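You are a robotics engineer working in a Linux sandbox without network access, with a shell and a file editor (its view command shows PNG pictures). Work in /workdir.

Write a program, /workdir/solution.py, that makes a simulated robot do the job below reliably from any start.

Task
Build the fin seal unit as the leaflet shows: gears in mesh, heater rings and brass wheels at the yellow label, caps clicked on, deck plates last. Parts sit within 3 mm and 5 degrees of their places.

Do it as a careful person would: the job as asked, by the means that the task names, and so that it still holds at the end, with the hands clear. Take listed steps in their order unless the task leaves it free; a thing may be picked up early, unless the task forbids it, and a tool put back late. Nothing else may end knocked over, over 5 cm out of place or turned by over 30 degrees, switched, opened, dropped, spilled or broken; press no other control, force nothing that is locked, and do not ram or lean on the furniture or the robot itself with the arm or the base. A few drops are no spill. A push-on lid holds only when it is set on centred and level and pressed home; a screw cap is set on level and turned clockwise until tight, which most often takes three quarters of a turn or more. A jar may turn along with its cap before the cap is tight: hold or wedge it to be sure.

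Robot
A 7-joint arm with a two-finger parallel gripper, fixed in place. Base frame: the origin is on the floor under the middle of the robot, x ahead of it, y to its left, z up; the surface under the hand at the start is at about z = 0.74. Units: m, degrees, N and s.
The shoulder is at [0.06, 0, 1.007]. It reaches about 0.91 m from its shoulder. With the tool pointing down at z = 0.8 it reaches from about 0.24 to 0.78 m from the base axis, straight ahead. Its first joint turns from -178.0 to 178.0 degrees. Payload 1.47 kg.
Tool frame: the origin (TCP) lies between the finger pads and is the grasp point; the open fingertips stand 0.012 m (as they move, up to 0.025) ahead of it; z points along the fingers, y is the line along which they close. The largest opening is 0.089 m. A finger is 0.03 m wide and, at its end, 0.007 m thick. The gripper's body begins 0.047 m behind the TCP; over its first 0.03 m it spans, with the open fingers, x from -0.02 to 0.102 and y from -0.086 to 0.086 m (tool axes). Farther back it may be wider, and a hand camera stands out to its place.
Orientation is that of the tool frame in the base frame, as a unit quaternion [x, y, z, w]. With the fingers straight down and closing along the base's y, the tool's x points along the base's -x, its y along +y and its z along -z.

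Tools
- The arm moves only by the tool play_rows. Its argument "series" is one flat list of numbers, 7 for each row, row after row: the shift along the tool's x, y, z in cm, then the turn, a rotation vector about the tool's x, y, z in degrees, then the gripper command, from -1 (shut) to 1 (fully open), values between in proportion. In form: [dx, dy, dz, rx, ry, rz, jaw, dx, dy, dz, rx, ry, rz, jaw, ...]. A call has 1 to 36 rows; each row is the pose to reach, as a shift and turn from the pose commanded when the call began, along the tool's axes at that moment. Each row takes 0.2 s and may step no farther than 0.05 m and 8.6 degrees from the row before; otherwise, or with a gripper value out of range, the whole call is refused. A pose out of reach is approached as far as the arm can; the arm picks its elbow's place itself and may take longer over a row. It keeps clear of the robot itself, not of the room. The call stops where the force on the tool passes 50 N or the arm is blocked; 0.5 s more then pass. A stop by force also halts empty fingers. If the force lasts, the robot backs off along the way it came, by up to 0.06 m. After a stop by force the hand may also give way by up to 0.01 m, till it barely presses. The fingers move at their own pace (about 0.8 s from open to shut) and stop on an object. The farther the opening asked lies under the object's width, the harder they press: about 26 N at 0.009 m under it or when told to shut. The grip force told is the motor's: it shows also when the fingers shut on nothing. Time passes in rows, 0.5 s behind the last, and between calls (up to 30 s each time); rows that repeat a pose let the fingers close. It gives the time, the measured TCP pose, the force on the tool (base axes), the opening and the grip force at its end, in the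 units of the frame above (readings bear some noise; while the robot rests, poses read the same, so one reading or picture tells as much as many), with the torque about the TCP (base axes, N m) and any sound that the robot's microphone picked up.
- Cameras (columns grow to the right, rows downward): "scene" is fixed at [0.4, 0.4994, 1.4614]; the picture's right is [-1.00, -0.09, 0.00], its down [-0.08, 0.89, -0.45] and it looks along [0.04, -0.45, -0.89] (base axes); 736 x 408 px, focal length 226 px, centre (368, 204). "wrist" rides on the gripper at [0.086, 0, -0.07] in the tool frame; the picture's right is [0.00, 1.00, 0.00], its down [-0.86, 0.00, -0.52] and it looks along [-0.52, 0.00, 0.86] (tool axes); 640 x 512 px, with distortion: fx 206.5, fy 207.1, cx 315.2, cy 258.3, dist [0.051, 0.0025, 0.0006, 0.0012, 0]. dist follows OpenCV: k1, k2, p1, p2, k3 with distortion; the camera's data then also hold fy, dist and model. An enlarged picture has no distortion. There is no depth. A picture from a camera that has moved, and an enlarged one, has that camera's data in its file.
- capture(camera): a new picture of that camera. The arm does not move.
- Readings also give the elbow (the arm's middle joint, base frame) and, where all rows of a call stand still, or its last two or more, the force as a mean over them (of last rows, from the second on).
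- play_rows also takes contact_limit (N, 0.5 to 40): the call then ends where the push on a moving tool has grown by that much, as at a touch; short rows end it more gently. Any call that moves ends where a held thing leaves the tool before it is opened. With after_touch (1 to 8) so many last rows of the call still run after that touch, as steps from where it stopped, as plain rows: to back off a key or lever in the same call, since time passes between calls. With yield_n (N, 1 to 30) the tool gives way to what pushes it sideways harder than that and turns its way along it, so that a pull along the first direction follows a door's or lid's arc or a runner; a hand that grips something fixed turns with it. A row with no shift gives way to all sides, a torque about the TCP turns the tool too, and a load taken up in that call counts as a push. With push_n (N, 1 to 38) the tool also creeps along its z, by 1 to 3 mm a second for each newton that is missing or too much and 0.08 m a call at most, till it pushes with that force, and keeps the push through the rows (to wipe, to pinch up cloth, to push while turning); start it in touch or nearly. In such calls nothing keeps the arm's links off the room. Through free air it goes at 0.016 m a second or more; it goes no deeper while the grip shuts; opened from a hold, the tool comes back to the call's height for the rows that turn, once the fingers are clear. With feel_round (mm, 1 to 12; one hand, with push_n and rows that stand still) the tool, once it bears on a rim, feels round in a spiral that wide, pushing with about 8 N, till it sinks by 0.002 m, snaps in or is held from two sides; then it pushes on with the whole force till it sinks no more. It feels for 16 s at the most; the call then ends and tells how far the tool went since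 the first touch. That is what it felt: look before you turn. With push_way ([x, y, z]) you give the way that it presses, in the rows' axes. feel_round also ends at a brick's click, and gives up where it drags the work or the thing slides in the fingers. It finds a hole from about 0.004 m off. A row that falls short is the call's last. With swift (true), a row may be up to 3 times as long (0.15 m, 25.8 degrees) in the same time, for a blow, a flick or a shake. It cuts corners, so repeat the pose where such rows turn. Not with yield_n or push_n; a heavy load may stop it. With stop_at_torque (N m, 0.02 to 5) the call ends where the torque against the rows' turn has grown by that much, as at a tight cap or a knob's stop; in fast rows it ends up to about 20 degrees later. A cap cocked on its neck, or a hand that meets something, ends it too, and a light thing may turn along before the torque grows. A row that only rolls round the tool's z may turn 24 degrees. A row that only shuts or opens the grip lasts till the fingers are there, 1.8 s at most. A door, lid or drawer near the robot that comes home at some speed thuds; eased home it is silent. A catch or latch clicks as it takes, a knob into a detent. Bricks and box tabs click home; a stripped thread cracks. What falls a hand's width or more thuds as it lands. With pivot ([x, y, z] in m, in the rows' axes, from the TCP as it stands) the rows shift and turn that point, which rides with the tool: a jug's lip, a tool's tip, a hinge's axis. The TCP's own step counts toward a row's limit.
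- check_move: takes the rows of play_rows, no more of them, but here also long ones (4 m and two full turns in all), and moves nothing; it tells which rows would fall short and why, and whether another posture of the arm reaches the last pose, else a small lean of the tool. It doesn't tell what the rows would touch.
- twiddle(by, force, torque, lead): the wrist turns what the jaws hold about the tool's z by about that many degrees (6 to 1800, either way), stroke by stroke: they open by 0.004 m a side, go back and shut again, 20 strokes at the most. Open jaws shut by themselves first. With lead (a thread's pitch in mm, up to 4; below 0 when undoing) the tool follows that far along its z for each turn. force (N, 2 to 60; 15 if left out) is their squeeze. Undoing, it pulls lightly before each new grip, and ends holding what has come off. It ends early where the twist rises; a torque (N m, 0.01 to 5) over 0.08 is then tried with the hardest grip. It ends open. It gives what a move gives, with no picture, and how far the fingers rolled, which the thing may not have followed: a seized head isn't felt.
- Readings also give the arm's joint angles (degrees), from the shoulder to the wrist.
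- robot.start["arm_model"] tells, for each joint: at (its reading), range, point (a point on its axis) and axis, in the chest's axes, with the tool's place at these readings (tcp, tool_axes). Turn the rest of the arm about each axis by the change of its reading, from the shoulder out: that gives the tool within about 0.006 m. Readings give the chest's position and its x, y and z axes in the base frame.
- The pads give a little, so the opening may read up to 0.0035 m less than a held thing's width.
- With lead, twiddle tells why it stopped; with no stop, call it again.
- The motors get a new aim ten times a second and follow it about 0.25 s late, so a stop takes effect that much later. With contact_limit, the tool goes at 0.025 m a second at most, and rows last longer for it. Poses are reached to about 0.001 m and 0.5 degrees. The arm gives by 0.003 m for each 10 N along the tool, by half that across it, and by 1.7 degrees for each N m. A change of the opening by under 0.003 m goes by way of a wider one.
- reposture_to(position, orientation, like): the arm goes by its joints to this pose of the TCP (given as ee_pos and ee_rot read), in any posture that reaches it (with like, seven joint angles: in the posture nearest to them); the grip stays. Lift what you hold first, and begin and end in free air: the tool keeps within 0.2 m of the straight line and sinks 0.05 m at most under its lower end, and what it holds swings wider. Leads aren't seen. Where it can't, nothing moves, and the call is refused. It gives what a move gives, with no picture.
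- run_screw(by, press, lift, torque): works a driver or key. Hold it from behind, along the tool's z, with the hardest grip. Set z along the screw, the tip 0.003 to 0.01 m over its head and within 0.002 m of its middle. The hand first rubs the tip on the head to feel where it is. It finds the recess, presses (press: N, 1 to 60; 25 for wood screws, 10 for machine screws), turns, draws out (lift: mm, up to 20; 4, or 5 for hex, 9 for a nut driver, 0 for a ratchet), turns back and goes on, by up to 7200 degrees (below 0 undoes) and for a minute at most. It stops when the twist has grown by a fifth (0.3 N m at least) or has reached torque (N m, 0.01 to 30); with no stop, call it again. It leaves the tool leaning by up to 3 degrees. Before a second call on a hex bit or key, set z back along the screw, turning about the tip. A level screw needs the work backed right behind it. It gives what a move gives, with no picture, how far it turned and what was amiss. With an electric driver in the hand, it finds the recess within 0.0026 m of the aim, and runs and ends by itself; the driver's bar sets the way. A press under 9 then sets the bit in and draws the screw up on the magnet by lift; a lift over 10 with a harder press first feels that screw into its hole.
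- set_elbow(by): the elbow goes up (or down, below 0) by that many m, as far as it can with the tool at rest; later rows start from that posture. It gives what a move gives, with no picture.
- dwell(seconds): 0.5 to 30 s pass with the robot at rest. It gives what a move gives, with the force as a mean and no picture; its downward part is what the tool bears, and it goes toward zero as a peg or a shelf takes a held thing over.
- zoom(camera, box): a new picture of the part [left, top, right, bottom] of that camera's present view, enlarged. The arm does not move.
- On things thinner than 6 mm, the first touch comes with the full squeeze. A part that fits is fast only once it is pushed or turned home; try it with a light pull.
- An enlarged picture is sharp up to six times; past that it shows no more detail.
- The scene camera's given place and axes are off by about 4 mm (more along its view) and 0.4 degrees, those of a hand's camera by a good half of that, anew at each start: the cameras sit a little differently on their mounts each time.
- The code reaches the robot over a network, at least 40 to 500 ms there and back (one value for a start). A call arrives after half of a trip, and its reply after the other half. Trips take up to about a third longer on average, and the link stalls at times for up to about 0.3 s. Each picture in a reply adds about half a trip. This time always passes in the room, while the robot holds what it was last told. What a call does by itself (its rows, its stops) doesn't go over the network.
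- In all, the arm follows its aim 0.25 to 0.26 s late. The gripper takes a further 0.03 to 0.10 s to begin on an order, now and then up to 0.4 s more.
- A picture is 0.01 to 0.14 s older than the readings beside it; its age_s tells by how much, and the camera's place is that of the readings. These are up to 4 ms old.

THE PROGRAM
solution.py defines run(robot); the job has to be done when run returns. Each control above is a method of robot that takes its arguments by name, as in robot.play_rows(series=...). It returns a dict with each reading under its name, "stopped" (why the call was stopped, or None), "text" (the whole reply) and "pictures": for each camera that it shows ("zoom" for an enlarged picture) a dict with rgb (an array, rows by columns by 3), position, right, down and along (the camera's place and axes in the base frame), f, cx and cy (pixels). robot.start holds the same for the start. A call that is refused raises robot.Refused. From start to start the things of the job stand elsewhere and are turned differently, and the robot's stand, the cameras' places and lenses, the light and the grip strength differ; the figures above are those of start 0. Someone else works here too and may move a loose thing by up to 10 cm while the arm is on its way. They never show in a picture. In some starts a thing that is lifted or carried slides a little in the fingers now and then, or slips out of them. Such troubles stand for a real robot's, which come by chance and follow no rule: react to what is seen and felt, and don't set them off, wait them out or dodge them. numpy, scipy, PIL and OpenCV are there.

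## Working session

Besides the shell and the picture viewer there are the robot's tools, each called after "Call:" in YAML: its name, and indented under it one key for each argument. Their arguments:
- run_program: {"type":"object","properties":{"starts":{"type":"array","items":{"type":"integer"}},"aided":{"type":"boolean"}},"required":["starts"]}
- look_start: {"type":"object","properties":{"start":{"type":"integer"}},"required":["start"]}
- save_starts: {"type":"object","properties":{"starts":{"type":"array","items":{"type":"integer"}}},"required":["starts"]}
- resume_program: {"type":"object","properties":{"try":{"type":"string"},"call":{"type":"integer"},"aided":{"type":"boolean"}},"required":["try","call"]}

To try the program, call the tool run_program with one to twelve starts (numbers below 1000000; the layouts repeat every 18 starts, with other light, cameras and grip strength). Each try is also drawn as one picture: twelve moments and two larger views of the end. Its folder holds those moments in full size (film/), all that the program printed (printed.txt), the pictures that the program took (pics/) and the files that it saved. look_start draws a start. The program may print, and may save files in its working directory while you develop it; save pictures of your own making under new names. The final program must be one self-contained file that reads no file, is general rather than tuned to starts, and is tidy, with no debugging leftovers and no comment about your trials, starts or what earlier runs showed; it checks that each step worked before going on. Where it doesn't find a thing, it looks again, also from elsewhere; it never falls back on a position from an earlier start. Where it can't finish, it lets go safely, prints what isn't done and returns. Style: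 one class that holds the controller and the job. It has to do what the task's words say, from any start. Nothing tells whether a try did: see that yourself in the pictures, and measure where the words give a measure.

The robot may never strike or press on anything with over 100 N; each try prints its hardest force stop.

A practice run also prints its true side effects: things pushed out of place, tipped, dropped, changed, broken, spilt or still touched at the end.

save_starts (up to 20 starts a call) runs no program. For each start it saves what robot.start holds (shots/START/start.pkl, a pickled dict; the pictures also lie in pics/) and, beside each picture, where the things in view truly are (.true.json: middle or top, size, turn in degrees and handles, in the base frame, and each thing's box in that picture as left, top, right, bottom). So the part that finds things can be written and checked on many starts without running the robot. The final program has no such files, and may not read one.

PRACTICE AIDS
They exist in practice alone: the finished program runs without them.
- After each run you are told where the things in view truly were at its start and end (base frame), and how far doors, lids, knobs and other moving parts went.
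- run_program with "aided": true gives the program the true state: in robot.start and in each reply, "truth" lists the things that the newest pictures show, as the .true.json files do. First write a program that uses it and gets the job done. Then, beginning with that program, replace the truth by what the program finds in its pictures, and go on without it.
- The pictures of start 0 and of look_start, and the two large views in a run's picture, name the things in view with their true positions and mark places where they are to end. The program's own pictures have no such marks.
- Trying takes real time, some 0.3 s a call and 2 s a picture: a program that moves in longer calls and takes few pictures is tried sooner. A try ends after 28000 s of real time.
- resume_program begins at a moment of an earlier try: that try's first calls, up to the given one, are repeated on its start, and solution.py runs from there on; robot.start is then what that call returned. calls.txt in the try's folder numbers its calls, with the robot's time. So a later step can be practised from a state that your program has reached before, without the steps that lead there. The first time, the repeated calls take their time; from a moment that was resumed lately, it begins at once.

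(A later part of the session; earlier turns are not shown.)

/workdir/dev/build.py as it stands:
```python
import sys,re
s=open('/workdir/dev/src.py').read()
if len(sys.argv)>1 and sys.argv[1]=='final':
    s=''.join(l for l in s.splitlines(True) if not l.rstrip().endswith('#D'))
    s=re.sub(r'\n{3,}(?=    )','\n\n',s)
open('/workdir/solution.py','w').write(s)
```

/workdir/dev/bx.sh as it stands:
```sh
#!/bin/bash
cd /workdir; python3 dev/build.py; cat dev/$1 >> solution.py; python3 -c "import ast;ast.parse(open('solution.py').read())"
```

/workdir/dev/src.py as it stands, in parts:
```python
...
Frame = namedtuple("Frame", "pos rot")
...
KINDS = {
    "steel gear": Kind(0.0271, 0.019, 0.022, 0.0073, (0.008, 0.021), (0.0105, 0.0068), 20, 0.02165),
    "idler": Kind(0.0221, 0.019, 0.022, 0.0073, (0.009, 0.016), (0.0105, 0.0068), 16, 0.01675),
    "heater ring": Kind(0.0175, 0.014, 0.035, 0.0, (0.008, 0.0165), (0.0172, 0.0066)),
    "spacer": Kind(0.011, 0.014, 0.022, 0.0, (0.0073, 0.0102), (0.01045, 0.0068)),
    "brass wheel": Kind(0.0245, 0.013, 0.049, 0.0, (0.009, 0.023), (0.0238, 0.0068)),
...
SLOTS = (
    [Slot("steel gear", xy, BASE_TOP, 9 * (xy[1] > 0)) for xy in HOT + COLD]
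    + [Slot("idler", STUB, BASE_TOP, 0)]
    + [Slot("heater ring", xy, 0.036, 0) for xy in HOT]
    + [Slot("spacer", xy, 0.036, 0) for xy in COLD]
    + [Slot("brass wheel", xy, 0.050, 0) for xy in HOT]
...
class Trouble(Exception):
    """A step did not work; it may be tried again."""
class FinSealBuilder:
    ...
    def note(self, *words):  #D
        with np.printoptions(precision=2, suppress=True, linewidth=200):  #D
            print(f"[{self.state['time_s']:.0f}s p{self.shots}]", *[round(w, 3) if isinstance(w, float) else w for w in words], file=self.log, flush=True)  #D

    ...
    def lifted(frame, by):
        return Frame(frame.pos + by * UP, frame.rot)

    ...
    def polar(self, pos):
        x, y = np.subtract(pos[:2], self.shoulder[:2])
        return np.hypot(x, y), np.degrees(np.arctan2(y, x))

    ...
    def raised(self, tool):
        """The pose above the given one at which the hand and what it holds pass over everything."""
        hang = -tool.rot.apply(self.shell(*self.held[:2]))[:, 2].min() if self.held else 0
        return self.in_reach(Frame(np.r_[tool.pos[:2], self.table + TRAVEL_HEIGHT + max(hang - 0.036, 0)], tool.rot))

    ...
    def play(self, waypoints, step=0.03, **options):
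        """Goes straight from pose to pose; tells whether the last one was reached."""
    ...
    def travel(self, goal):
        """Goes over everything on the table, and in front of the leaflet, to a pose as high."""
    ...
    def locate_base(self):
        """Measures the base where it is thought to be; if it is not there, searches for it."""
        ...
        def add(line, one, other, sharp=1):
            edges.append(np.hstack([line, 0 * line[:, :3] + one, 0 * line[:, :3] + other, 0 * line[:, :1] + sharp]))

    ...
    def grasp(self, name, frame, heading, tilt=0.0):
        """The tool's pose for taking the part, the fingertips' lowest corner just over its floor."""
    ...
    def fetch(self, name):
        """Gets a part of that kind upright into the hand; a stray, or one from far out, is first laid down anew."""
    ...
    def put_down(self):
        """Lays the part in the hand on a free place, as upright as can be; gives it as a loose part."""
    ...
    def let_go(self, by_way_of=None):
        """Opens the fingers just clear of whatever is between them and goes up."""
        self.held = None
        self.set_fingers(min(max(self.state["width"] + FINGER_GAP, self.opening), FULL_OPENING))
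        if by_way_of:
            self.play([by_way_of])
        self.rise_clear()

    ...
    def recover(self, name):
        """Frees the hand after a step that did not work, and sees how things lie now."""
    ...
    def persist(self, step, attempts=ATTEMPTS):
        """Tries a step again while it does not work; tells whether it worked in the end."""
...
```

Call:
run_program:
  starts: [114,115]

```text
start 114: the program ran to its end; ended at 754 s after 478 calls; force stops 0; side effects: none; picture: runs/029_start114/film.png
truly, at the start (base frame, m): fin seal base middle [0.672, -0.03, 0.783], turned -74.0 degrees; steel gear middle [0.441, 0.176, 0.749], turned -161.0 degrees; plain spacer middle [0.677, 0.19, 0.747], turned 122.0 degrees; green pulling wheel middle [0.419, -0.327, 0.746], turned 174.0 degrees; steel gear middle [0.428, 0.294, 0.749], turned -125.0 degrees; plain spacer middle [0.62, 0.381, 0.747], turned 180.0 degrees; green pulling wheel middle [0.502, -0.27, 0.746], turned 154.0 degrees; steel gear middle [0.558, 0.154, 0.749], turned 0.0 degrees; heater ring middle [0.519, -0.435, 0.747], turned 82.0 degrees; brass sealing wheel middle [0.523, -0.357, 0.746], turned -107.0 degrees; steel gear middle [0.537, 0.279, 0.749], turned -87.0 degrees; heater ring middle [0.645, -0.499, 0.747], turned 125.0 degrees; brass sealing wheel middle [0.61, -0.367, 0.746], turned 10.0 degrees; nylon idler gear middle [0.757, 0.189, 0.749], turned -176.0 degrees; deck plate middle [0.433, -0.026, 0.75], turned -94.0 degrees; deck plate middle [0.521, -0.084, 0.75], turned -87.0 degrees
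truly, at the end (base frame, m): fin seal base middle [0.672, -0.03, 0.783], turned -74.0 degrees; steel gear middle [0.708, -0.066, 0.766], turned 134.0 degrees; green pulling wheel middle [0.635, 0.006, 0.796], turned -173.0 degrees; steel gear middle [0.683, 0.02, 0.766], turned 169.0 degrees; green pulling wheel middle [0.683, 0.02, 0.796], turned 132.0 degrees; steel gear middle [0.66, -0.08, 0.766], turned 178.0 degrees; brass sealing wheel middle [0.66, -0.08, 0.796], turned -108.0 degrees; steel gear middle [0.635, 0.006, 0.766], turned 124.0 degrees; brass sealing wheel middle [0.708, -0.066, 0.796], turned -15.0 degrees; nylon idler gear middle [0.696, -0.023, 0.766], turned 174.0 degrees; deck plate middle [0.645, -0.038, 0.83], turned 106.0 degrees; deck plate middle [0.699, -0.022, 0.83], turned -74.0 degrees
The fin seal unit is built.

start 115: the program ran to its end; ended at 553 s after 408 calls; force stops 0; side effects: none; picture: runs/029_start115/film.png
truly, at the start (base frame, m): fin seal base middle [0.446, 0.46, 0.783], turned 136.0 degrees; steel gear middle [0.152, 0.397, 0.749], turned -93.0 degrees; plain spacer middle [0.056, 0.525, 0.747], turned 32.0 degrees; green pulling wheel middle [0.478, 0.153, 0.746], turned 54.0 degrees; steel gear middle [0.138, 0.523, 0.749], turned -133.0 degrees; plain spacer middle [0.009, 0.494, 0.747], turned -139.0 degrees; green pulling wheel middle [0.55, 0.279, 0.746], turned -37.0 degrees; steel gear middle [0.25, 0.529, 0.749], turned 160.0 degrees; heater ring middle [0.751, 0.021, 0.747], turned 136.0 degrees; brass sealing wheel middle [0.525, 0.09, 0.746], turned 54.0 degrees; steel gear middle [0.2, 0.598, 0.749], turned 36.0 degrees; heater ring middle [0.665, 0.219, 0.747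], turned 112.0 degrees; brass sealing wheel middle [0.589, 0.168, 0.746], turned -34.0 degrees; nylon idler gear middle [0.309, 0.597, 0.749], turned -46.0 degrees; deck plate middle [0.268, 0.257, 0.75], turned -44.0 degrees; deck plate middle [0.354, 0.312, 0.75], turned -47.0 degrees
truly, at the end (base frame, m): fin seal base middle [0.446, 0.46, 0.783], turned 136.0 degrees; green pulling wheel middle [0.495, 0.447, 0.796], turned 38.0 degrees; steel gear middle [0.396, 0.473, 0.766], turned -124.0 degrees; green pulling wheel middle [0.461, 0.41, 0.796], turned 52.0 degrees; steel gear middle [0.461, 0.411, 0.766], turned 91.0 degrees; brass sealing wheel middle [0.396, 0.473, 0.796], turned 158.0 degrees; brass sealing wheel middle [0.431, 0.509, 0.796], turned 45.0 degrees; nylon idler gear middle [0.428, 0.442, 0.766], turned -66.0 degrees; deck plate middle [0.465, 0.48, 0.83], turned -44.0 degrees; deck plate middle [0.426, 0.44, 0.83], turned 136.0 degrees
The fin seal unit is built.
```

```bash
cd /workdir && cat > dev/exp_stack2.py <<'EOF'


class Exp(FinSealBuilder):
    def stack(self, name, rng):
        self.fetch(name)
        others = [p for p in self.loose if p["name"] == name and p["score"] > 0.7 and self.polar(p["frame"].pos)[0] < 0.68]
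        if not others:
            self.put_down()
            return False
        other, kind = others[0], KINDS[name]
        off = np.r_[rng.normal(0, 0.08 * kind.radius, 2), kind.height + 0.004]
        tool = self.grasp(name, Frame(other["frame"].pos + off, other["frame"].rot), self.polar(other["frame"].pos)[1] + 70)
        self.travel(self.raised(tool))
        self.play([self.lifted(tool, 0.02), tool], contact_limit=4)
        self.let_go()
        self.focus = other["frame"].pos + np.r_[rng.normal(0, 0.03, 2), 0]
        self.note("DROP", name, "on", other["frame"].pos * 1000, off * 1000, self.state.get("heard"))
        return True

    def build(self):
        rng = np.random.default_rng(1)
        self.persist(lambda _: self.locate_base(), 4)
        for name in ("spacer", "cap"):
            def again(attempt):
                self.recover(name)
                self.fetch(name)
                self.put_down()
            try:
                if self.stack(name, rng):
                    print(name, self.persist(again, 3))
            except Trouble as t:
                print("setup", t)
                self.recover(name)


def run(robot):
    Exp(robot).build()
EOF
dev/bx.sh exp_stack2.py
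```

```text
(no output)
```

Call:
run_program:
  starts: [1035]
  aided: true

```text
start 1035: the program ran to its end; ended at 198 s after 104 calls; force stops 0; side effects: none; picture: runs/030_start1035/film.png
truly, at the start (base frame, m): fin seal base middle [0.729, -0.055, 0.783], turned -98.0 degrees; steel gear middle [0.542, 0.146, 0.749], turned 179.0 degrees; plain spacer middle [0.478, 0.352, 0.747], turned 166.0 degrees; green pulling wheel middle [0.483, -0.253, 0.746], turned -129.0 degrees; steel gear middle [0.515, 0.265, 0.749], turned -96.0 degrees; plain spacer middle [0.498, 0.205, 0.747], turned -50.0 degrees; green pulling wheel middle [0.606, -0.277, 0.746], turned -159.0 degrees; steel gear middle [0.644, 0.144, 0.749], turned 59.0 degrees; heater ring middle [0.514, -0.505, 0.747], turned 89.0 degrees; brass sealing wheel middle [0.485, -0.361, 0.746], turned 75.0 degrees; steel gear middle [0.641, 0.251, 0.749], turned -131.0 degrees; heater ring middle [0.664, -0.551, 0.747], turned -155.0 degrees; brass sealing wheel middle [0.608, -0.384, 0.746], turned -144.0 degrees; nylon idler gear middle [0.792, 0.164, 0.749], turned 81.0 degrees; deck plate middle [0.483, -0.042, 0.75], turned -83.0 degrees; deck plate middle [0.579, -0.086, 0.75], turned -92.0 degrees
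truly, at the end (base frame, m): fin seal base middle [0.729, -0.055, 0.783], turned -98.0 degrees; steel gear middle [0.542, 0.146, 0.749], turned 179.0 degrees; plain spacer middle [0.478, 0.351, 0.747], turned 166.0 degrees; green pulling wheel middle [0.483, -0.253, 0.746], turned -129.0 degrees; steel gear middle [0.515, 0.265, 0.749], turned -96.0 degrees; plain spacer middle [0.53, 0.404, 0.747], turned 139.0 degrees; green pulling wheel middle [0.606, -0.277, 0.746], turned -159.0 degrees; steel gear middle [0.644, 0.144, 0.749], turned 59.0 degrees; heater ring middle [0.514, -0.505, 0.747], turned 89.0 degrees; brass sealing wheel middle [0.485, -0.361, 0.746], turned 75.0 degrees; steel gear middle [0.641, 0.251, 0.749], turned -131.0 degrees; brass sealing wheel middle [0.608, -0.384, 0.746], turned -144.0 degrees; nylon idler gear middle [0.792, 0.164, 0.749], turned 81.0 degrees; deck plate middle [0.483, -0.042, 0.75], turned -83.0 degrees; deck plate middle [0.579, -0.086, 0.75], turned -92.0 degrees; shaft cap middle [0.729, 0.335, 0.747], turned -37.0 degrees
spacer True
setup the cap does not lie as it was seen
```

```bash
cd /workdir && cut -c1-230 runs/030_start1035/log.txt | sed -n '10,80p'; ls runs/030_start1035
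```

```text
[45s p11] calibrated 0.812 [728.95 -55.6  739.31] -98.251 [-0.09  0.08  0.06] [-0.18  0.43 -1.39]
[45s p11] map [('deck ', 0.89, 579, -86), ('deck ', 0.88, 483, -43), ('steel', 1.0, 543, 145), ('steel', 1.0, 515, 265), ('steel', 1.0, 642, 251), ('steel', 1.0, 644, 144), ('brass', 1.0, 608, -384), ('brass', 1.0, 486, -361), ('g
[45s p11] grasp way [-90.   0.] rating 7.845 r 0.482
[45s p11] finger room [10.48  8.91 32.81 37.02 42.2  49.16 86.16]
[45s p11] grasp way [-90.   0.] rating 7.845 r 0.482
[55s p12] sight [('steel', 0.98, 543, 146), ('steel', 1.0, 514, 263), ('space', 0.98, 497, 205), ('space', 0.98, 497, 206)]
[55s p12] grasp way [-100.    0.] rating 7.87 r 0.483
[60s p13] measured spacer 0.968 [497.92 204.77 739.31] 0.0 moved [0.58 0.02 0.  ]
[65s p13] gripped 0.021 21.3 [1.1, 0.1, -1.1] [0.0, 0.0, -0.01] [ 0.33 -0.34  0.62]
[80s p13] DROP spacer on [479.96 350.56 739.31] [ 0.3   0.72 18.  ] None
[94s p17] lying spacer 0.89862037 0.478 0.593 [479.46 350.91 760.83] lean 7.767 True sunk 0.0
[110s p21] lying spacer 0.9345738 0.45 0.556 [479.59 350.66 760.24] lean 5.112 True sunk 0.0
[110s p21] pinch 1487 25.996 room 3.5 width 0.022 turn -55.024 x,y up [0. 0.] miss, gap [5.63 0.09]
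[110s p21] way out [0. 0. 2.] 0.01 (np.int64(0), np.float64(0.0048943201065220435)) straight 0.01 (np.int64(0), np.float64(0.0048943201065220435))
[110s p21]    mend [4.4, 16.0, 41.5, 106.3, -11.8, 61.9, -124.5]
[118s p21]    posture None [30.6, 4.3, 11.9, 103.4, -0.9, 72.3, -132.1]
[132s p21] at stray [-0.55  0.08  0.03] [43.3, 28.8, -3.0, 111.6, 2.4, 39.3, 53.4]
[133s p22] gripped 0.021 20.6 [1.2, 0.3, -0.2] [0.01, -0.02, 0.02] [-0.7  -0.09  0.43]
[146s p22]    stopped: stopped in row 5: the force on the tool changed by as much as was asked; the commanded pose now lies on the row's line, as far along as the tool got heard None F [0.0, 0.5, 0.5] [522.1 406.  765.4] [42.9, 42
[146s p22] put down [528.5  404.43 740.04] lean 5.127 gap 0.0 left [-1.81  0.58 -0.25] [42.9, 42.2, -2.0, 90.9, 1.9, 46.9, 54.3]
[149s p23] grasp way [-90.   0.] rating 7.897 r 0.619
[149s p23] finger room [36.79 29.79 37.17 39.02 43.8  54.98 91.36]
[149s p23] grasp way [-90.   0.] rating 7.897 r 0.619
[151s p24] sight [('space', 0.98, 476, 352), ('space', 0.98, 477, 352), ('space', 0.99, 529, 406)]
[151s p24] grasp way [-90.   0.] rating 8.0 r 0.62
[156s p25] measured spacer 0.926 [529.41 404.32 739.31] 0.0 moved [ 0.52 -1.44  0.  ]
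[162s p25] gripped 0.021 20.6 [0.3, -0.2, -0.6] [-0.01, 0.0, 0.0] [-0.1  -0.37  1.22]
[170s p25]    stopped: stopped in row 5: the force on the tool changed by as much as was asked; the commanded pose now lies on the row's line, as far along as the tool got heard None F [-0.1, -0.7, 0.1] [529.9 404.5 768.3] [46.1, 
[170s p25] put down [529.82 404.67 738.91] lean 0.115 gap 0.0 left [-0.12  0.14 -0.4 ] [46.1, 42.9, -6.7, 89.3, 6.1, 48.1, 86.2]
[174s p26] grasp way [-90.   0.] rating 7.999 r 0.651
[174s p26] finger room [30.74 30.99 47.04 51.4  53.08 49.16 86.42]
[174s p26] grasp way [-90.   0.] rating 7.999 r 0.651
[176s p27] sight [('steel', 0.91, 641, 250), ('steel', 0.75, 518, 266), ('cap', 0.99, 626, 326), ('cap', 0.99, 729, 334)]
[176s p27] grasp way [-90.   0.] rating 8.0 r 0.653
[182s p28] measured cap 0.0 [624.63 321.08 739.31] 0.0 moved [-1.03 -4.52  0.  ]
[197s p32] lying cap 0.8890404 0.672 0.665 [611.36 420.84 746.57] lean 0.652 False sunk 0.0
[197s p32] lying cap 0.88000405 0.648 0.688 [729.31 334.71 746.68] lean 1.555 False sunk 0.0
calls.txt
film
film.png
log.txt
pics
printed.txt
solution.py
v001_view_at.pkl
v002_view_at.pkl
v003_view_at.pkl
v004_view_at.pkl
v005_view_at.pkl
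v006_view_at.pkl
v007_measure_base.pkl
v008_measure_base.pkl
v009_measure_base.pkl
v010_measure_base.pkl
v011_measure_base.pkl
v012_sight.pkl
v013_examine.pkl
v014_hunt.pkl
v015_hunt.pkl
v016_hunt.pkl
v017_hunt.pkl
v018_hunt.pkl
v019_hunt.pkl
v020_hunt.pkl
v021_hunt.pkl
v022_reach_in.pkl
v023_put_down.pkl
v024_sight.pkl
v025_examine.pkl
v026_put_down.pkl
v027_sight.pkl
v028_examine.pkl
v029_hunt.pkl
v030_hunt.pkl
v031_hunt.pkl
v032_hunt.pkl
```

```bash
cd /workdir && cp dev/exp_stack.py dev/exp_stack3.py && cat >> dev/exp_stack3.py <<'EOF'


ATTEMPTS = 4
SLOTS[:] = SLOTS[:9]
EOF
dev/bx.sh exp_stack3.py
```

```text
cp: cannot stat 'dev/exp_stack.py': No such file or directory
cat: dev/exp_stack3.py: No such file or directory
```

Call:
run_program:
  starts: [1035]
  aided: true

```text
start 1035: the program ran to its end; ended at 842 s after 544 calls; force stops 0; side effects: none; picture: runs/031_start1035/film.png
truly, at the start (base frame, m): fin seal base middle [0.729, -0.055, 0.783], turned -98.0 degrees; steel gear middle [0.542, 0.146, 0.749], turned 179.0 degrees; plain spacer middle [0.478, 0.352, 0.747], turned 166.0 degrees; green pulling wheel middle [0.483, -0.253, 0.746], turned -129.0 degrees; steel gear middle [0.515, 0.265, 0.749], turned -96.0 degrees; plain spacer middle [0.498, 0.205, 0.747], turned -50.0 degrees; green pulling wheel middle [0.606, -0.277, 0.746], turned -159.0 degrees; steel gear middle [0.644, 0.144, 0.749], turned 59.0 degrees; heater ring middle [0.514, -0.505, 0.747], turned 89.0 degrees; brass sealing wheel middle [0.485, -0.361, 0.746], turned 75.0 degrees; steel gear middle [0.641, 0.251, 0.749], turned -131.0 degrees; heater ring middle [0.664, -0.551, 0.747], turned -155.0 degrees; brass sealing wheel middle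 [0.608, -0.384, 0.746], turned -144.0 degrees; nylon idler gear middle [0.792, 0.164, 0.749], turned 81.0 degrees; deck plate middle [0.483, -0.042, 0.75], turned -83.0 degrees; deck plate middle [0.579, -0.086, 0.75], turned -92.0 degrees
truly, at the end (base frame, m): fin seal base middle [0.729, -0.055, 0.783], turned -98.0 degrees; steel gear middle [0.747, -0.103, 0.766], turned -161.0 degrees; green pulling wheel middle [0.76, -0.014, 0.796], turned -39.0 degrees; steel gear middle [0.698, -0.096, 0.766], turned -98.0 degrees; green pulling wheel middle [0.711, -0.007, 0.796], turned 174.0 degrees; steel gear middle [0.76, -0.014, 0.766], turned 73.0 degrees; brass sealing wheel middle [0.747, -0.103, 0.796], turned 32.0 degrees; steel gear middle [0.711, -0.007, 0.766], turned -116.0 degrees; heater ring middle [0.698, -0.096, 0.783], turned -106.0 degrees; brass sealing wheel middle [0.698, -0.096, 0.796], turned -67.0 degrees; nylon idler gear middle [0.754, -0.059, 0.766], turned 81.0 degrees; deck plate middle [0.701, -0.051, 0.83], turned 82.0 degrees; deck plate middle [0.756, -0.06, 0.83], turned -98.0 degrees
Attempt 1: the steel gear does not lie as it was seen.
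The fin seal unit is built.
```

```bash
cd /workdir && ls -lt dev | head -40; ls dev | wc -l; ls /tmp/*.py | head -20
```

```text
total 624
-rw-r--r-- 1 agent agent   1405 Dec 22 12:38 exp_stack2.py
-rw-r--r-- 1 agent agent 112944 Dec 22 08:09 src.py
-rw-r--r-- 1 agent agent   1602 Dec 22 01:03 exp_rec.py
-rw-r--r-- 1 agent agent   2963 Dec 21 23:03 mock.py
-rw-r--r-- 1 agent agent    908 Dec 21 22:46 exp_pull.py
-rw-r--r-- 1 agent agent    496 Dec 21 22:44 e19.py
-rw-r--r-- 1 agent agent 101808 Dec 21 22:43 src_v4.py
-rw-r--r-- 1 agent agent    771 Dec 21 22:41 e21.py
-rw-r--r-- 1 agent agent   1494 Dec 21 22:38 e20.py
-rwxr-xr-x 1 agent agent    475 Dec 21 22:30 lg.sh
-rw-r--r-- 1 agent agent   1853 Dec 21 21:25 exp_hand.py
-rw-r--r-- 1 agent agent   2480 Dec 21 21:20 e11.py
-rw-r--r-- 1 agent agent    944 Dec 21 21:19 e18.py
-rw-r--r-- 1 agent agent   1106 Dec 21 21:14 e15.py
-rw-r--r-- 1 agent agent  96082 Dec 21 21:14 src_v3.py
-rw-r--r-- 1 agent agent   1681 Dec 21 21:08 e17.py
-rw-r--r-- 1 agent agent    883 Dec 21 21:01 e16.py
-rw-r--r-- 1 agent agent   1600 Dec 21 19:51 e14.py
-rw-r--r-- 1 agent agent   1585 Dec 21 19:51 off.py
-rw-r--r-- 1 agent agent    830 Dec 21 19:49 e13.py
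-rw-r--r-- 1 agent agent   1129 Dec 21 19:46 exp_reach.py
-rw-r--r-- 1 agent agent   1080 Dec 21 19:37 e12.py
-rw-r--r-- 1 agent agent    451 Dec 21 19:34 e10.py
-rw-r--r-- 1 agent agent   1100 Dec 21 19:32 slips.py
-rw-r--r-- 1 agent agent    506 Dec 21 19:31 sh2.py
-rwxr-xr-x 1 agent agent    136 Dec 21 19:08 bx.sh
-rw-r--r-- 1 agent agent   3251 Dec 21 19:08 exp_drop.py
-rw-r--r-- 1 agent agent  67300 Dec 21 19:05 src_v2.py
-rw-r--r-- 1 agent agent    674 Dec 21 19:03 e9.py
-rw-r--r-- 1 agent agent    617 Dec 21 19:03 e8.py
-rw-r--r-- 1 agent agent   1254 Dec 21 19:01 e7.py
-rwxr-xr-x 1 agent agent    408 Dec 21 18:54 tr.sh
-rw-r--r-- 1 agent agent   1181 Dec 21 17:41 e2.py
-rw-r--r-- 1 agent agent    285 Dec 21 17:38 e6.py
-rw-r--r-- 1 agent agent   1089 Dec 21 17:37 e5.py
-rw-r--r-- 1 agent agent  54159 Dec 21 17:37 src_v1.py
-rw-r--r-- 1 agent agent    254 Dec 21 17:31 e4.py
-rw-r--r-- 1 agent agent    491 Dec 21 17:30 sh.py
-rw-r--r-- 1 agent agent   1227 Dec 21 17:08 e3.py
52
/tmp/h.py
/tmp/p1.py
/tmp/p2.py
/tmp/p3.py
```

```bash
cd /workdir && cp dev/src.py dev/src_v8.py && cat > dev/exp_stack.py <<'EOF'


SLOTS[:] = SLOTS[:9]


class Exp(FinSealBuilder):
    def __init__(self, robot):
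        super().__init__(robot)
        self.rng = np.random.default_rng(int(abs(self.lens["f"] * 1000 + self.aim.pos[0] * 1e5)) % 100000)
        self.seen = set()

    def persist(self, step, attempts=4):
        return super().persist(step, attempts)

    def install(self, slot):
        rng = self.rng
        others = [p for p in self.loose if p["name"] == slot.name and p["score"] > 0.7 and self.polar(p["frame"].pos)[0] < 0.68]
        if slot.name not in self.seen and others and slot.name != "deck plate" and (rng.random() < 0.7 or slot.name in ("steel gear", "spacer")):
            self.seen.add(slot.name)
            other = others[int(rng.integers(len(others)))]
            kind = KINDS[slot.name]
            off = np.r_[rng.normal(0, 0.2 * kind.radius, 2), kind.height + 0.004]
            tool = self.grasp(slot.name, Frame(other["frame"].pos + off, other["frame"].rot), self.polar(other["frame"].pos)[1] + 70)
            self.travel(self.raised(tool))
            self.play([self.lifted(tool, 0.02), tool], contact_limit=4)
            self.let_go()
            self.focus = other["frame"].pos + np.r_[rng.normal(0, 0.03, 2), 0]
            self.note("DROP", slot.name, "on", other["frame"].pos * 1000, off * 1000, self.state.get("heard"))
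            raise Trouble("stacked on purpose")
        super().install(slot)


def run(robot):
    Exp(robot).build()
EOF
dev/bx.sh exp_stack.py && tail -4 solution.py
```

```text
def run(robot):
    Exp(robot).build()
```

Call:
run_program:
  starts: [1035,1040,1041,1042]
  aided: true

```text
start 1035: the program ran to its end; ended at 660 s after 382 calls; force stops 0; side effects: none; picture: runs/032_start1035/film.png
truly, at the start (base frame, m): fin seal base middle [0.729, -0.055, 0.783], turned -98.0 degrees; steel gear middle [0.542, 0.146, 0.749], turned 179.0 degrees; plain spacer middle [0.478, 0.352, 0.747], turned 166.0 degrees; green pulling wheel middle [0.483, -0.253, 0.746], turned -129.0 degrees; steel gear middle [0.515, 0.265, 0.749], turned -96.0 degrees; plain spacer middle [0.498, 0.205, 0.747], turned -50.0 degrees; green pulling wheel middle [0.606, -0.277, 0.746], turned -159.0 degrees; steel gear middle [0.644, 0.144, 0.749], turned 59.0 degrees; heater ring middle [0.514, -0.505, 0.747], turned 89.0 degrees; brass sealing wheel middle [0.485, -0.361, 0.746], turned 75.0 degrees; steel gear middle [0.641, 0.251, 0.749], turned -131.0 degrees; heater ring middle [0.664, -0.551, 0.747], turned -155.0 degrees; brass sealing wheel middle [0.608, -0.384, 0.746], turned -144.0 degrees; nylon idler gear middle [0.792, 0.164, 0.749], turned 81.0 degrees; deck plate middle [0.483, -0.042, 0.75], turned -83.0 degrees; deck plate middle [0.579, -0.086, 0.75], turned -92.0 degrees
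truly, at the end (base frame, m): fin seal base middle [0.729, -0.055, 0.783], turned -98.0 degrees; steel gear middle [0.698, -0.096, 0.766], turned -63.0 degrees; plain spacer middle [0.76, -0.014, 0.783], turned 121.0 degrees; green pulling wheel middle [0.483, -0.253, 0.746], turned -129.0 degrees; steel gear middle [0.76, -0.014, 0.766], turned -162.0 degrees; plain spacer middle [0.711, -0.007, 0.783], turned 65.0 degrees; green pulling wheel middle [0.606, -0.277, 0.746], turned -159.0 degrees; steel gear middle [0.71, -0.007, 0.766], turned -149.0 degrees; heater ring middle [0.698, -0.096, 0.783], turned -100.0 degrees; brass sealing wheel middle [0.485, -0.361, 0.746], turned 75.0 degrees; steel gear middle [0.747, -0.104, 0.766], turned -123.0 degrees; heater ring middle [0.747, -0.103, 0.783], turned -89.0 degrees; nylon idler gear middle [0.754, -0.059, 0.766], turned 81.0 degrees; deck plate middle [0.483, -0.042, 0.75], turned -83.0 degrees; deck plate middle [0.579, -0.086, 0.75], turned -92.0 degrees; shaft cap middle [0.729, 0.335, 0.747], turned -37.0 degrees
Attempt 1: stacked on purpose.
Attempt 1: stacked on purpose.
The fin seal unit is built.

start 1040: the program ran to its end; ended at 521 s after 320 calls; force stops 0; side effects: none; picture: runs/032_start1040/film.png
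truly, at the start (base frame, m): fin seal base middle [0.591, -0.118, 0.783], turned -92.0 degrees; steel gear middle [0.394, 0.091, 0.749], turned -119.0 degrees; plain spacer middle [0.668, 0.197, 0.747], turned 116.0 degrees; green pulling wheel middle [0.444, -0.367, 0.746], turned -71.0 degrees; steel gear middle [0.41, 0.224, 0.749], turned -109.0 degrees; plain spacer middle [0.619, 0.053, 0.747], turned 39.0 degrees; green pulling wheel middle [0.525, -0.295, 0.746], turned -86.0 degrees; steel gear middle [0.513, 0.096, 0.749], turned -109.0 degrees; heater ring middle [0.428, -0.618, 0.747], turned 111.0 degrees; brass sealing wheel middle [0.413, -0.476, 0.746], turned 53.0 degrees; steel gear middle [0.503, 0.194, 0.749], turned -115.0 degrees; heater ring middle [0.57, -0.452, 0.747], turned 58.0 degrees; brass sealing wheel middle [0.541, -0.369, 0.746], turned -83.0 degrees; nylon idler gear middle [0.669, 0.131, 0.749], turned -70.0 degrees; deck plate middle [0.379, -0.162, 0.75], turned -87.0 degrees; deck plate middle [0.467, -0.122, 0.75], turned -89.0 degrees
truly, at the end (base frame, m): fin seal base middle [0.591, -0.118, 0.783], turned -92.0 degrees; steel gear middle [0.564, -0.162, 0.766], turned -19.0 degrees; plain spacer middle [0.617, -0.074, 0.783], turned 90.0 degrees; green pulling wheel middle [0.444, -0.367, 0.746], turned -71.0 degrees; steel gear middle [0.614, -0.164, 0.766], turned -117.0 degrees; plain spacer middle [0.567, -0.072, 0.783], turned -4.0 degrees; green pulling wheel middle [0.525, -0.295, 0.746], turned -86.0 degrees; steel gear middle [0.617, -0.074, 0.766], turned -137.0 degrees; heater ring middle [0.614, -0.164, 0.783], turned 98.0 degrees; brass sealing wheel middle [0.413, -0.476, 0.746], turned 53.0 degrees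; steel gear middle [0.567, -0.072, 0.766], turned -92.0 degrees; heater ring middle [0.564, -0.162, 0.783], turned 95.0 degrees; brass sealing wheel middle [0.541, -0.369, 0.746], turned -83.0 degrees; nylon idler gear middle [0.616, -0.119, 0.766], turned -92.0 degrees; deck plate middle [0.379, -0.162, 0.75], turned -87.0 degrees; deck plate middle [0.467, -0.122, 0.75], turned -89.0 degrees
Attempt 1: stacked on purpose.
Attempt 1: stacked on purpose.
The fin seal unit is built.

start 1041: the program ran to its end; ended at 615 s after 376 calls; force stops 0; side effects: none; picture: runs/032_start1041/film.png
truly, at the start (base frame, m): fin seal base middle [0.613, -0.035, 0.783], turned -94.0 degrees; steel gear middle [0.419, 0.159, 0.749], turned -6.0 degrees; plain spacer middle [0.786, 0.305, 0.747], turned 60.0 degrees; green pulling wheel middle [0.493, -0.338, 0.746], turned 162.0 degrees; steel gear middle [0.411, 0.312, 0.749], turned -6.0 degrees; plain spacer middle [0.369, 0.239, 0.747], turned 36.0 degrees; green pulling wheel middle [0.579, -0.244, 0.746], turned -22.0 degrees; steel gear middle [0.517, 0.152, 0.749], turned -81.0 degrees; heater ring middle [0.575, -0.39, 0.747], turned -34.0 degrees; brass sealing wheel middle [0.402, -0.351, 0.746], turned -93.0 degrees; steel gear middle [0.549, 0.263, 0.749], turned 4.0 degrees; heater ring middle [0.698, -0.48, 0.747], turned 119.0 degrees; brass sealing wheel middle [0.654, -0.396, 0.746], turned -68.0 degrees; nylon idler gear middle [0.768, 0.123, 0.749], turned 24.0 degrees; deck plate middle [0.385, -0.015, 0.75], turned -94.0 degrees; deck plate middle [0.473, -0.066, 0.75], turned -91.0 degrees
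truly, at the end (base frame, m): fin seal base middle [0.613, -0.035, 0.783], turned -94.0 degrees; steel gear middle [0.635, -0.082, 0.766], turned 4.0 degrees; plain spacer middle [0.642, 0.008, 0.783], turned 25.0 degrees; green pulling wheel middle [0.493, -0.338, 0.746], turned 162.0 degrees; steel gear middle [0.642, 0.008, 0.766], turned -14.0 degrees; plain spacer middle [0.592, 0.011, 0.783], turned -2.0 degrees; green pulling wheel middle [0.579, -0.244, 0.746], turned -22.0 degrees; steel gear middle [0.585, -0.078, 0.766], turned 67.0 degrees; heater ring middle [0.635, -0.082, 0.783], turned 50.0 degrees; brass sealing wheel middle [0.402, -0.351, 0.746], turned -93.0 degrees; steel gear middle [0.592, 0.012, 0.766], turned -166.0 degrees; heater ring middle [0.585, -0.078, 0.783], turned -71.0 degrees; brass sealing wheel middle [0.654, -0.396, 0.746], turned -68.0 degrees; nylon idler gear middle [0.639, -0.037, 0.766], turned 41.0 degrees; deck plate middle [0.385, -0.015, 0.75], turned -94.0 degrees; deck plate middle [0.473, -0.066, 0.75], turned -91.0 degrees
Attempt 1: stacked on purpose.
Attempt 1: stacked on purpose.
The fin seal unit is built.

start 1042: the program ran to its end; ended at 863 s after 428 calls; force stops 0; side effects: none; picture: runs/032_start1042/film.png
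truly, at the start (base frame, m): fin seal base middle [0.613, -0.138, 0.783], turned -86.0 degrees; steel gear middle [0.43, 0.042, 0.749], turned -103.0 degrees; plain spacer middle [0.729, 0.016, 0.747], turned -116.0 degrees; green pulling wheel middle [0.46, -0.309, 0.746], turned -105.0 degrees; steel gear middle [0.435, 0.154, 0.749], turned -80.0 degrees; plain spacer middle [0.702, 0.108, 0.747], turned 80.0 degrees; green pulling wheel middle [0.552, -0.392, 0.746], turned -170.0 degrees; steel gear middle [0.547, 0.049, 0.749], turned -61.0 degrees; heater ring middle [0.486, -0.51, 0.747], turned -139.0 degrees; brass sealing wheel middle [0.428, -0.398, 0.746], turned -6.0 degrees; steel gear middle [0.602, 0.147, 0.749], turned 159.0 degrees; heater ring middle [0.68, -0.586, 0.747], turned 170.0 degrees; brass sealing wheel middle [0.59, -0.473, 0.746], turned -148.0 degrees; nylon idler gear middle [0.641, 0.045, 0.749], turned 80.0 degrees; deck plate middle [0.392, -0.143, 0.75], turned -92.0 degrees; deck plate middle [0.482, -0.138, 0.75], turned -89.0 degrees
truly, at the end (base frame, m): fin seal base middle [0.613, -0.138, 0.783], turned -86.0 degrees; steel gear middle [0.634, -0.092, 0.766], turned 21.0 degrees; plain spacer middle [0.635, -0.092, 0.783], turned -116.0 degrees; green pulling wheel middle [0.46, -0.309, 0.746], turned -105.0 degrees; steel gear middle [0.591, -0.185, 0.766], turned -150.0 degrees; plain spacer middle [0.584, -0.095, 0.783], turned -138.0 degrees; green pulling wheel middle [0.552, -0.392, 0.746], turned -170.0 degrees; steel gear middle [0.585, -0.095, 0.766], turned 157.0 degrees; heater ring middle [0.641, -0.181, 0.783], turned 143.0 degrees; brass sealing wheel middle [0.428, -0.398, 0.746], turned -6.0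 degrees; steel gear middle [0.641, -0.182, 0.766], turned -159.0 degrees; heater ring middle [0.591, -0.185, 0.783], turned -169.0 degrees; brass sealing wheel middle [0.59, -0.473, 0.746], turned -148.0 degrees; nylon idler gear middle [0.638, -0.137, 0.766], turned 64.0 degrees; deck plate middle [0.392, -0.143, 0.75], turned -92.0 degrees; deck plate middle [0.482, -0.138, 0.75], turned -89.0 degrees
Attempt 1: stacked on purpose.
Attempt 2: the steel gear does not lie as it was seen.
Attempt 1: stacked on purpose.
Attempt 1: stacked on purpose.
The fin seal unit is built.
```

```bash
cd /workdir && for r in runs/032*; do echo $r; grep -E "TROUBLE|lying|suspects|DROP|pinch" $r/log.txt | awk '/DROP spacer/{f=1} f' | cut -c1-160 | head -8; done; grep -E "TROUBLE|lying|suspects|DROP|pinch|put down|measured" runs/032_start1042/log.txt | cut -c1-170 | head -24; cat dev/off.py
```

```text
runs/032_start1035
[523s p76] DROP spacer on [479.11 349.5  740.18] [ 0.6   1.23 18.  ] None
[523s p76] TROUBLE stacked on purpose
[540s p80] lying spacer 0.89329755 0.482 0.569 [478.91 350.37 761.64] lean 9.008 True sunk 0.0
[540s p80] lying spacer 0.32333806 0.088 0.52 [624.77 324.74 748.42] lean 2.495 False sunk 0.0
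[564s p85] lying spacer 0.93026924 0.435 0.534 [478.68 350.03 761.66] lean 4.548 True sunk 0.0
[564s p85] pinch 1463 25.962 room 3.5 width 0.022 turn -116.447 x,y up [0. 0.] miss, gap [5.58 0.17]
runs/032_start1040
[396s p68] DROP spacer on [668.8  196.69 739.41] [ 2.96 -0.06 18.  ] None
[396s p68] TROUBLE stacked on purpose
[409s p72] lying spacer 0.8787606 0.559 0.574 [669.13 197.06 761.11] lean 10.973 True sunk 0.0
[409s p72] lying spacer 0.32402474 0.222 0.164 [493.32 -10.63 785.49] lean 43.713 True sunk 0.0
[430s p77] lying spacer 0.9374802 0.506 0.564 [669.87 196.9  760.4 ] lean 4.724 True sunk 0.0
[430s p77] pinch 1196 25.972 room 3.5 width 0.022 turn -26.257 x,y up [0. 0.] miss, gap [5.68 0.16]
runs/032_start1041
runs/032_start1042
[683s p89] DROP spacer on [729.1   16.04 739.5 ] [-0.48 -1.72 18.  ] None
[683s p89] TROUBLE stacked on purpose
[704s p93] lying spacer 0.91800433 0.551 0.606 [729.16  14.69 760.79] lean 12.536 True sunk 0.0
[704s p93] lying spacer 0.39175853 0.205 0.176 [572.54 -80.9  840.72] lean 46.061 True sunk 0.0
[704s p93] lying spacer 0.32753736 0.17 0.15 [ 539.74 -106.    805.04] lean 46.082 True sunk 0.0
[704s p93] lying spacer 0.30482927 0.094 0.269 [564.63 -58.77 834.44] lean 76.876 True sunk 0.0
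[732s p98] lying spacer 0.9539027 0.485 0.547 [729.61  13.72 760.61] lean 5.326 True sunk 0.0
[732s p98] pinch 1106 25.357 room 3.5 width 0.022 turn -52.267 x,y up [-0.   -3.76] miss, gap [5.68 0.32]
[64s p14] measured steel gear 0.978 [430.17  42.34 739.5 ] 4.614 moved [-0.18  0.69  0.  ]
[88s p14] DROP steel gear on [545.96  48.1  739.5 ] [ 6.03 10.7  23.  ] None
[88s p14] TROUBLE stacked on purpose
[104s p18] lying steel gear 0.9359268 0.922 0.338 [550.88  79.17 759.91] lean 25.955 True sunk 0.0
[104s p18] lying steel gear 0.86284554 0.853 0.401 [602.11 146.6  749.  ] lean 1.825 False sunk 0.0
[104s p18] lying steel gear 0.8609326 0.882 0.382 [435.6 153.5 749.9] lean 4.152 False sunk 0.0
[104s p18] lying steel gear 0.6840584 0.486 0.299 [546.77  49.14 748.87] lean 1.673 False sunk 0.0
[134s p23] lying steel gear 0.95807976 0.905 0.46 [550.7   79.68 760.02] lean 26.53 True sunk 0.0
[134s p23] lying steel gear 0.7370259 0.49 0.383 [546.81  49.39 750.13] lean 1.9 False sunk 0.0
[134s p23] pinch 1840 26.97 room 3.5 width 0.054 turn 80.374 x,y up [-10.   0.] miss, gap [11.53  0.  ]
[170s p24] put down [520.59 237.84 744.93] lean 11.442 gap 0.0 left [-1.28  0.25  0.02] [-4.9, 31.1, 31.3, 117.7, -18.1, 35.9, -70.2]
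[193s p29] lying steel gear 0.9062984 0.884 0.54 [520.7  238.88 749.45] lean 0.192 False sunk 0.0
[205s p31] measured steel gear 0.09 [520.26 244.9  739.5 ] 11.98 moved [-0.55  5.08  0.  ]
[205s p31] TROUBLE the steel gear does not lie as it was seen
[223s p35] lying steel gear 0.87966096 0.878 0.416 [522.08 294.54 748.42] lean 0.987 False sunk 0.0
[223s p35] lying steel gear 0.8665215 0.901 0.488 [435.63 153.55 749.85] lean 3.885 False sunk 0.0
[223s p35] lying steel gear 0.8446405 0.872 0.477 [602.38 146.32 749.68] lean 3.315 False sunk 0.0
[245s p38] measured steel gear 0.964 [435.68 153.37 739.5 ] 9.59 moved [ 0.38 -1.54  0.  ]
[277s p43] measured steel gear 0.946 [602.31 146.18 739.5 ] 14.72 moved [-0.69 -1.72  0.  ]
[321s p48] measured steel gear 0.956 [546.97  48.68 739.5 ] 10.76 moved [ 0.3  -0.26  0.  ]
[367s p53] measured steel gear 0.955 [522.01 295.4  739.5 ] 7.497 moved [0.01 0.03 0.  ]
[404s p58] measured idler 0.895 [641.3   44.54 739.5 ] 12.223 moved [0.59 0.34 0.  ]
[452s p63] measured heater ring 1.0 [ 679.42 -586.37  739.5 ] 0.0 moved [ 0.47 -0.1   0.  ]
[471s p63] put down [ 413.05 -582.99  739.54] lean 0.271 gap 0.0 left [-0.49 -1.75  0.  ] [-77.9, 47.0, 11.9, 93.6, 71.7, 36.8, -122.2]
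import sys,glob,pickle,time,json,os,io; sys.path.insert(0,'/workdir/dev')
from src import *
import src
from PIL import Image
class Fake:
    def __init__(s): s.start=pickle.load(open('/workdir/shots/0/start.pkl','rb'))
def make():
    cwd=os.getcwd(); os.chdir('/tmp'); b=FinSealBuilder(Fake()); os.chdir(cwd); b.log=sys.stdout; return b
def view(b,f):
    d=pickle.load(open(f,'rb')); b.mount=d['mount'].copy(); b.table=d['table']; b.base=d['base'] and Frame(*d['base'])
    b.state=dict(b.state,ee_pos=d['tool'][0],ee_rot=d['tool'][1].as_quat(),width=d['width'])
    b.held=d.get("held") and Held(d["held"][0],Frame(*d["held"][1]),Frame(*d["held"][1]),KINDS[d["held"][0]].grip); b.done=[SLOTS[i] for i in d.get("done",[])]
    v=b.prepare(d['picture']); v['raw']=d['picture']['rgb']; return v
def draw(b,v,name,frame,gain=1):
    im=np.clip(v['raw'].astype(float)*gain,0,255).astype(np.uint8).copy(); e=b.visible(v,name,frame)
    for u in b.project(v,b.place(frame,e[:,:3])): cv2.circle(im,(int(round(u[0])),int(round(u[1]))),1,(0,255,0),-1)
    return im
def sheet(ims,out,cols=4,sc=0.6):
    w,h=int(640*sc),int(512*sc); rows=(len(ims)+cols-1)//cols; S=np.zeros((h*rows,w*cols,3),np.uint8)
    for i,im in enumerate(ims):
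        t=None
        if isinstance(im,tuple): im,t=im
        k=min(w/im.shape[1],h/im.shape[0]); im=cv2.resize(im,None,fx=k,fy=k,interpolation=cv2.INTER_AREA)[:h,:w].copy()
        if t: cv2.putText(im,str(t),(3,13),0,0.45,(255,255,0),1)
        S[(i//cols)*h:(i//cols)*h+im.shape[0],(i%cols)*w:(i%cols)*w+im.shape[1]]=im
    Image.fromarray(S).save(out)
```

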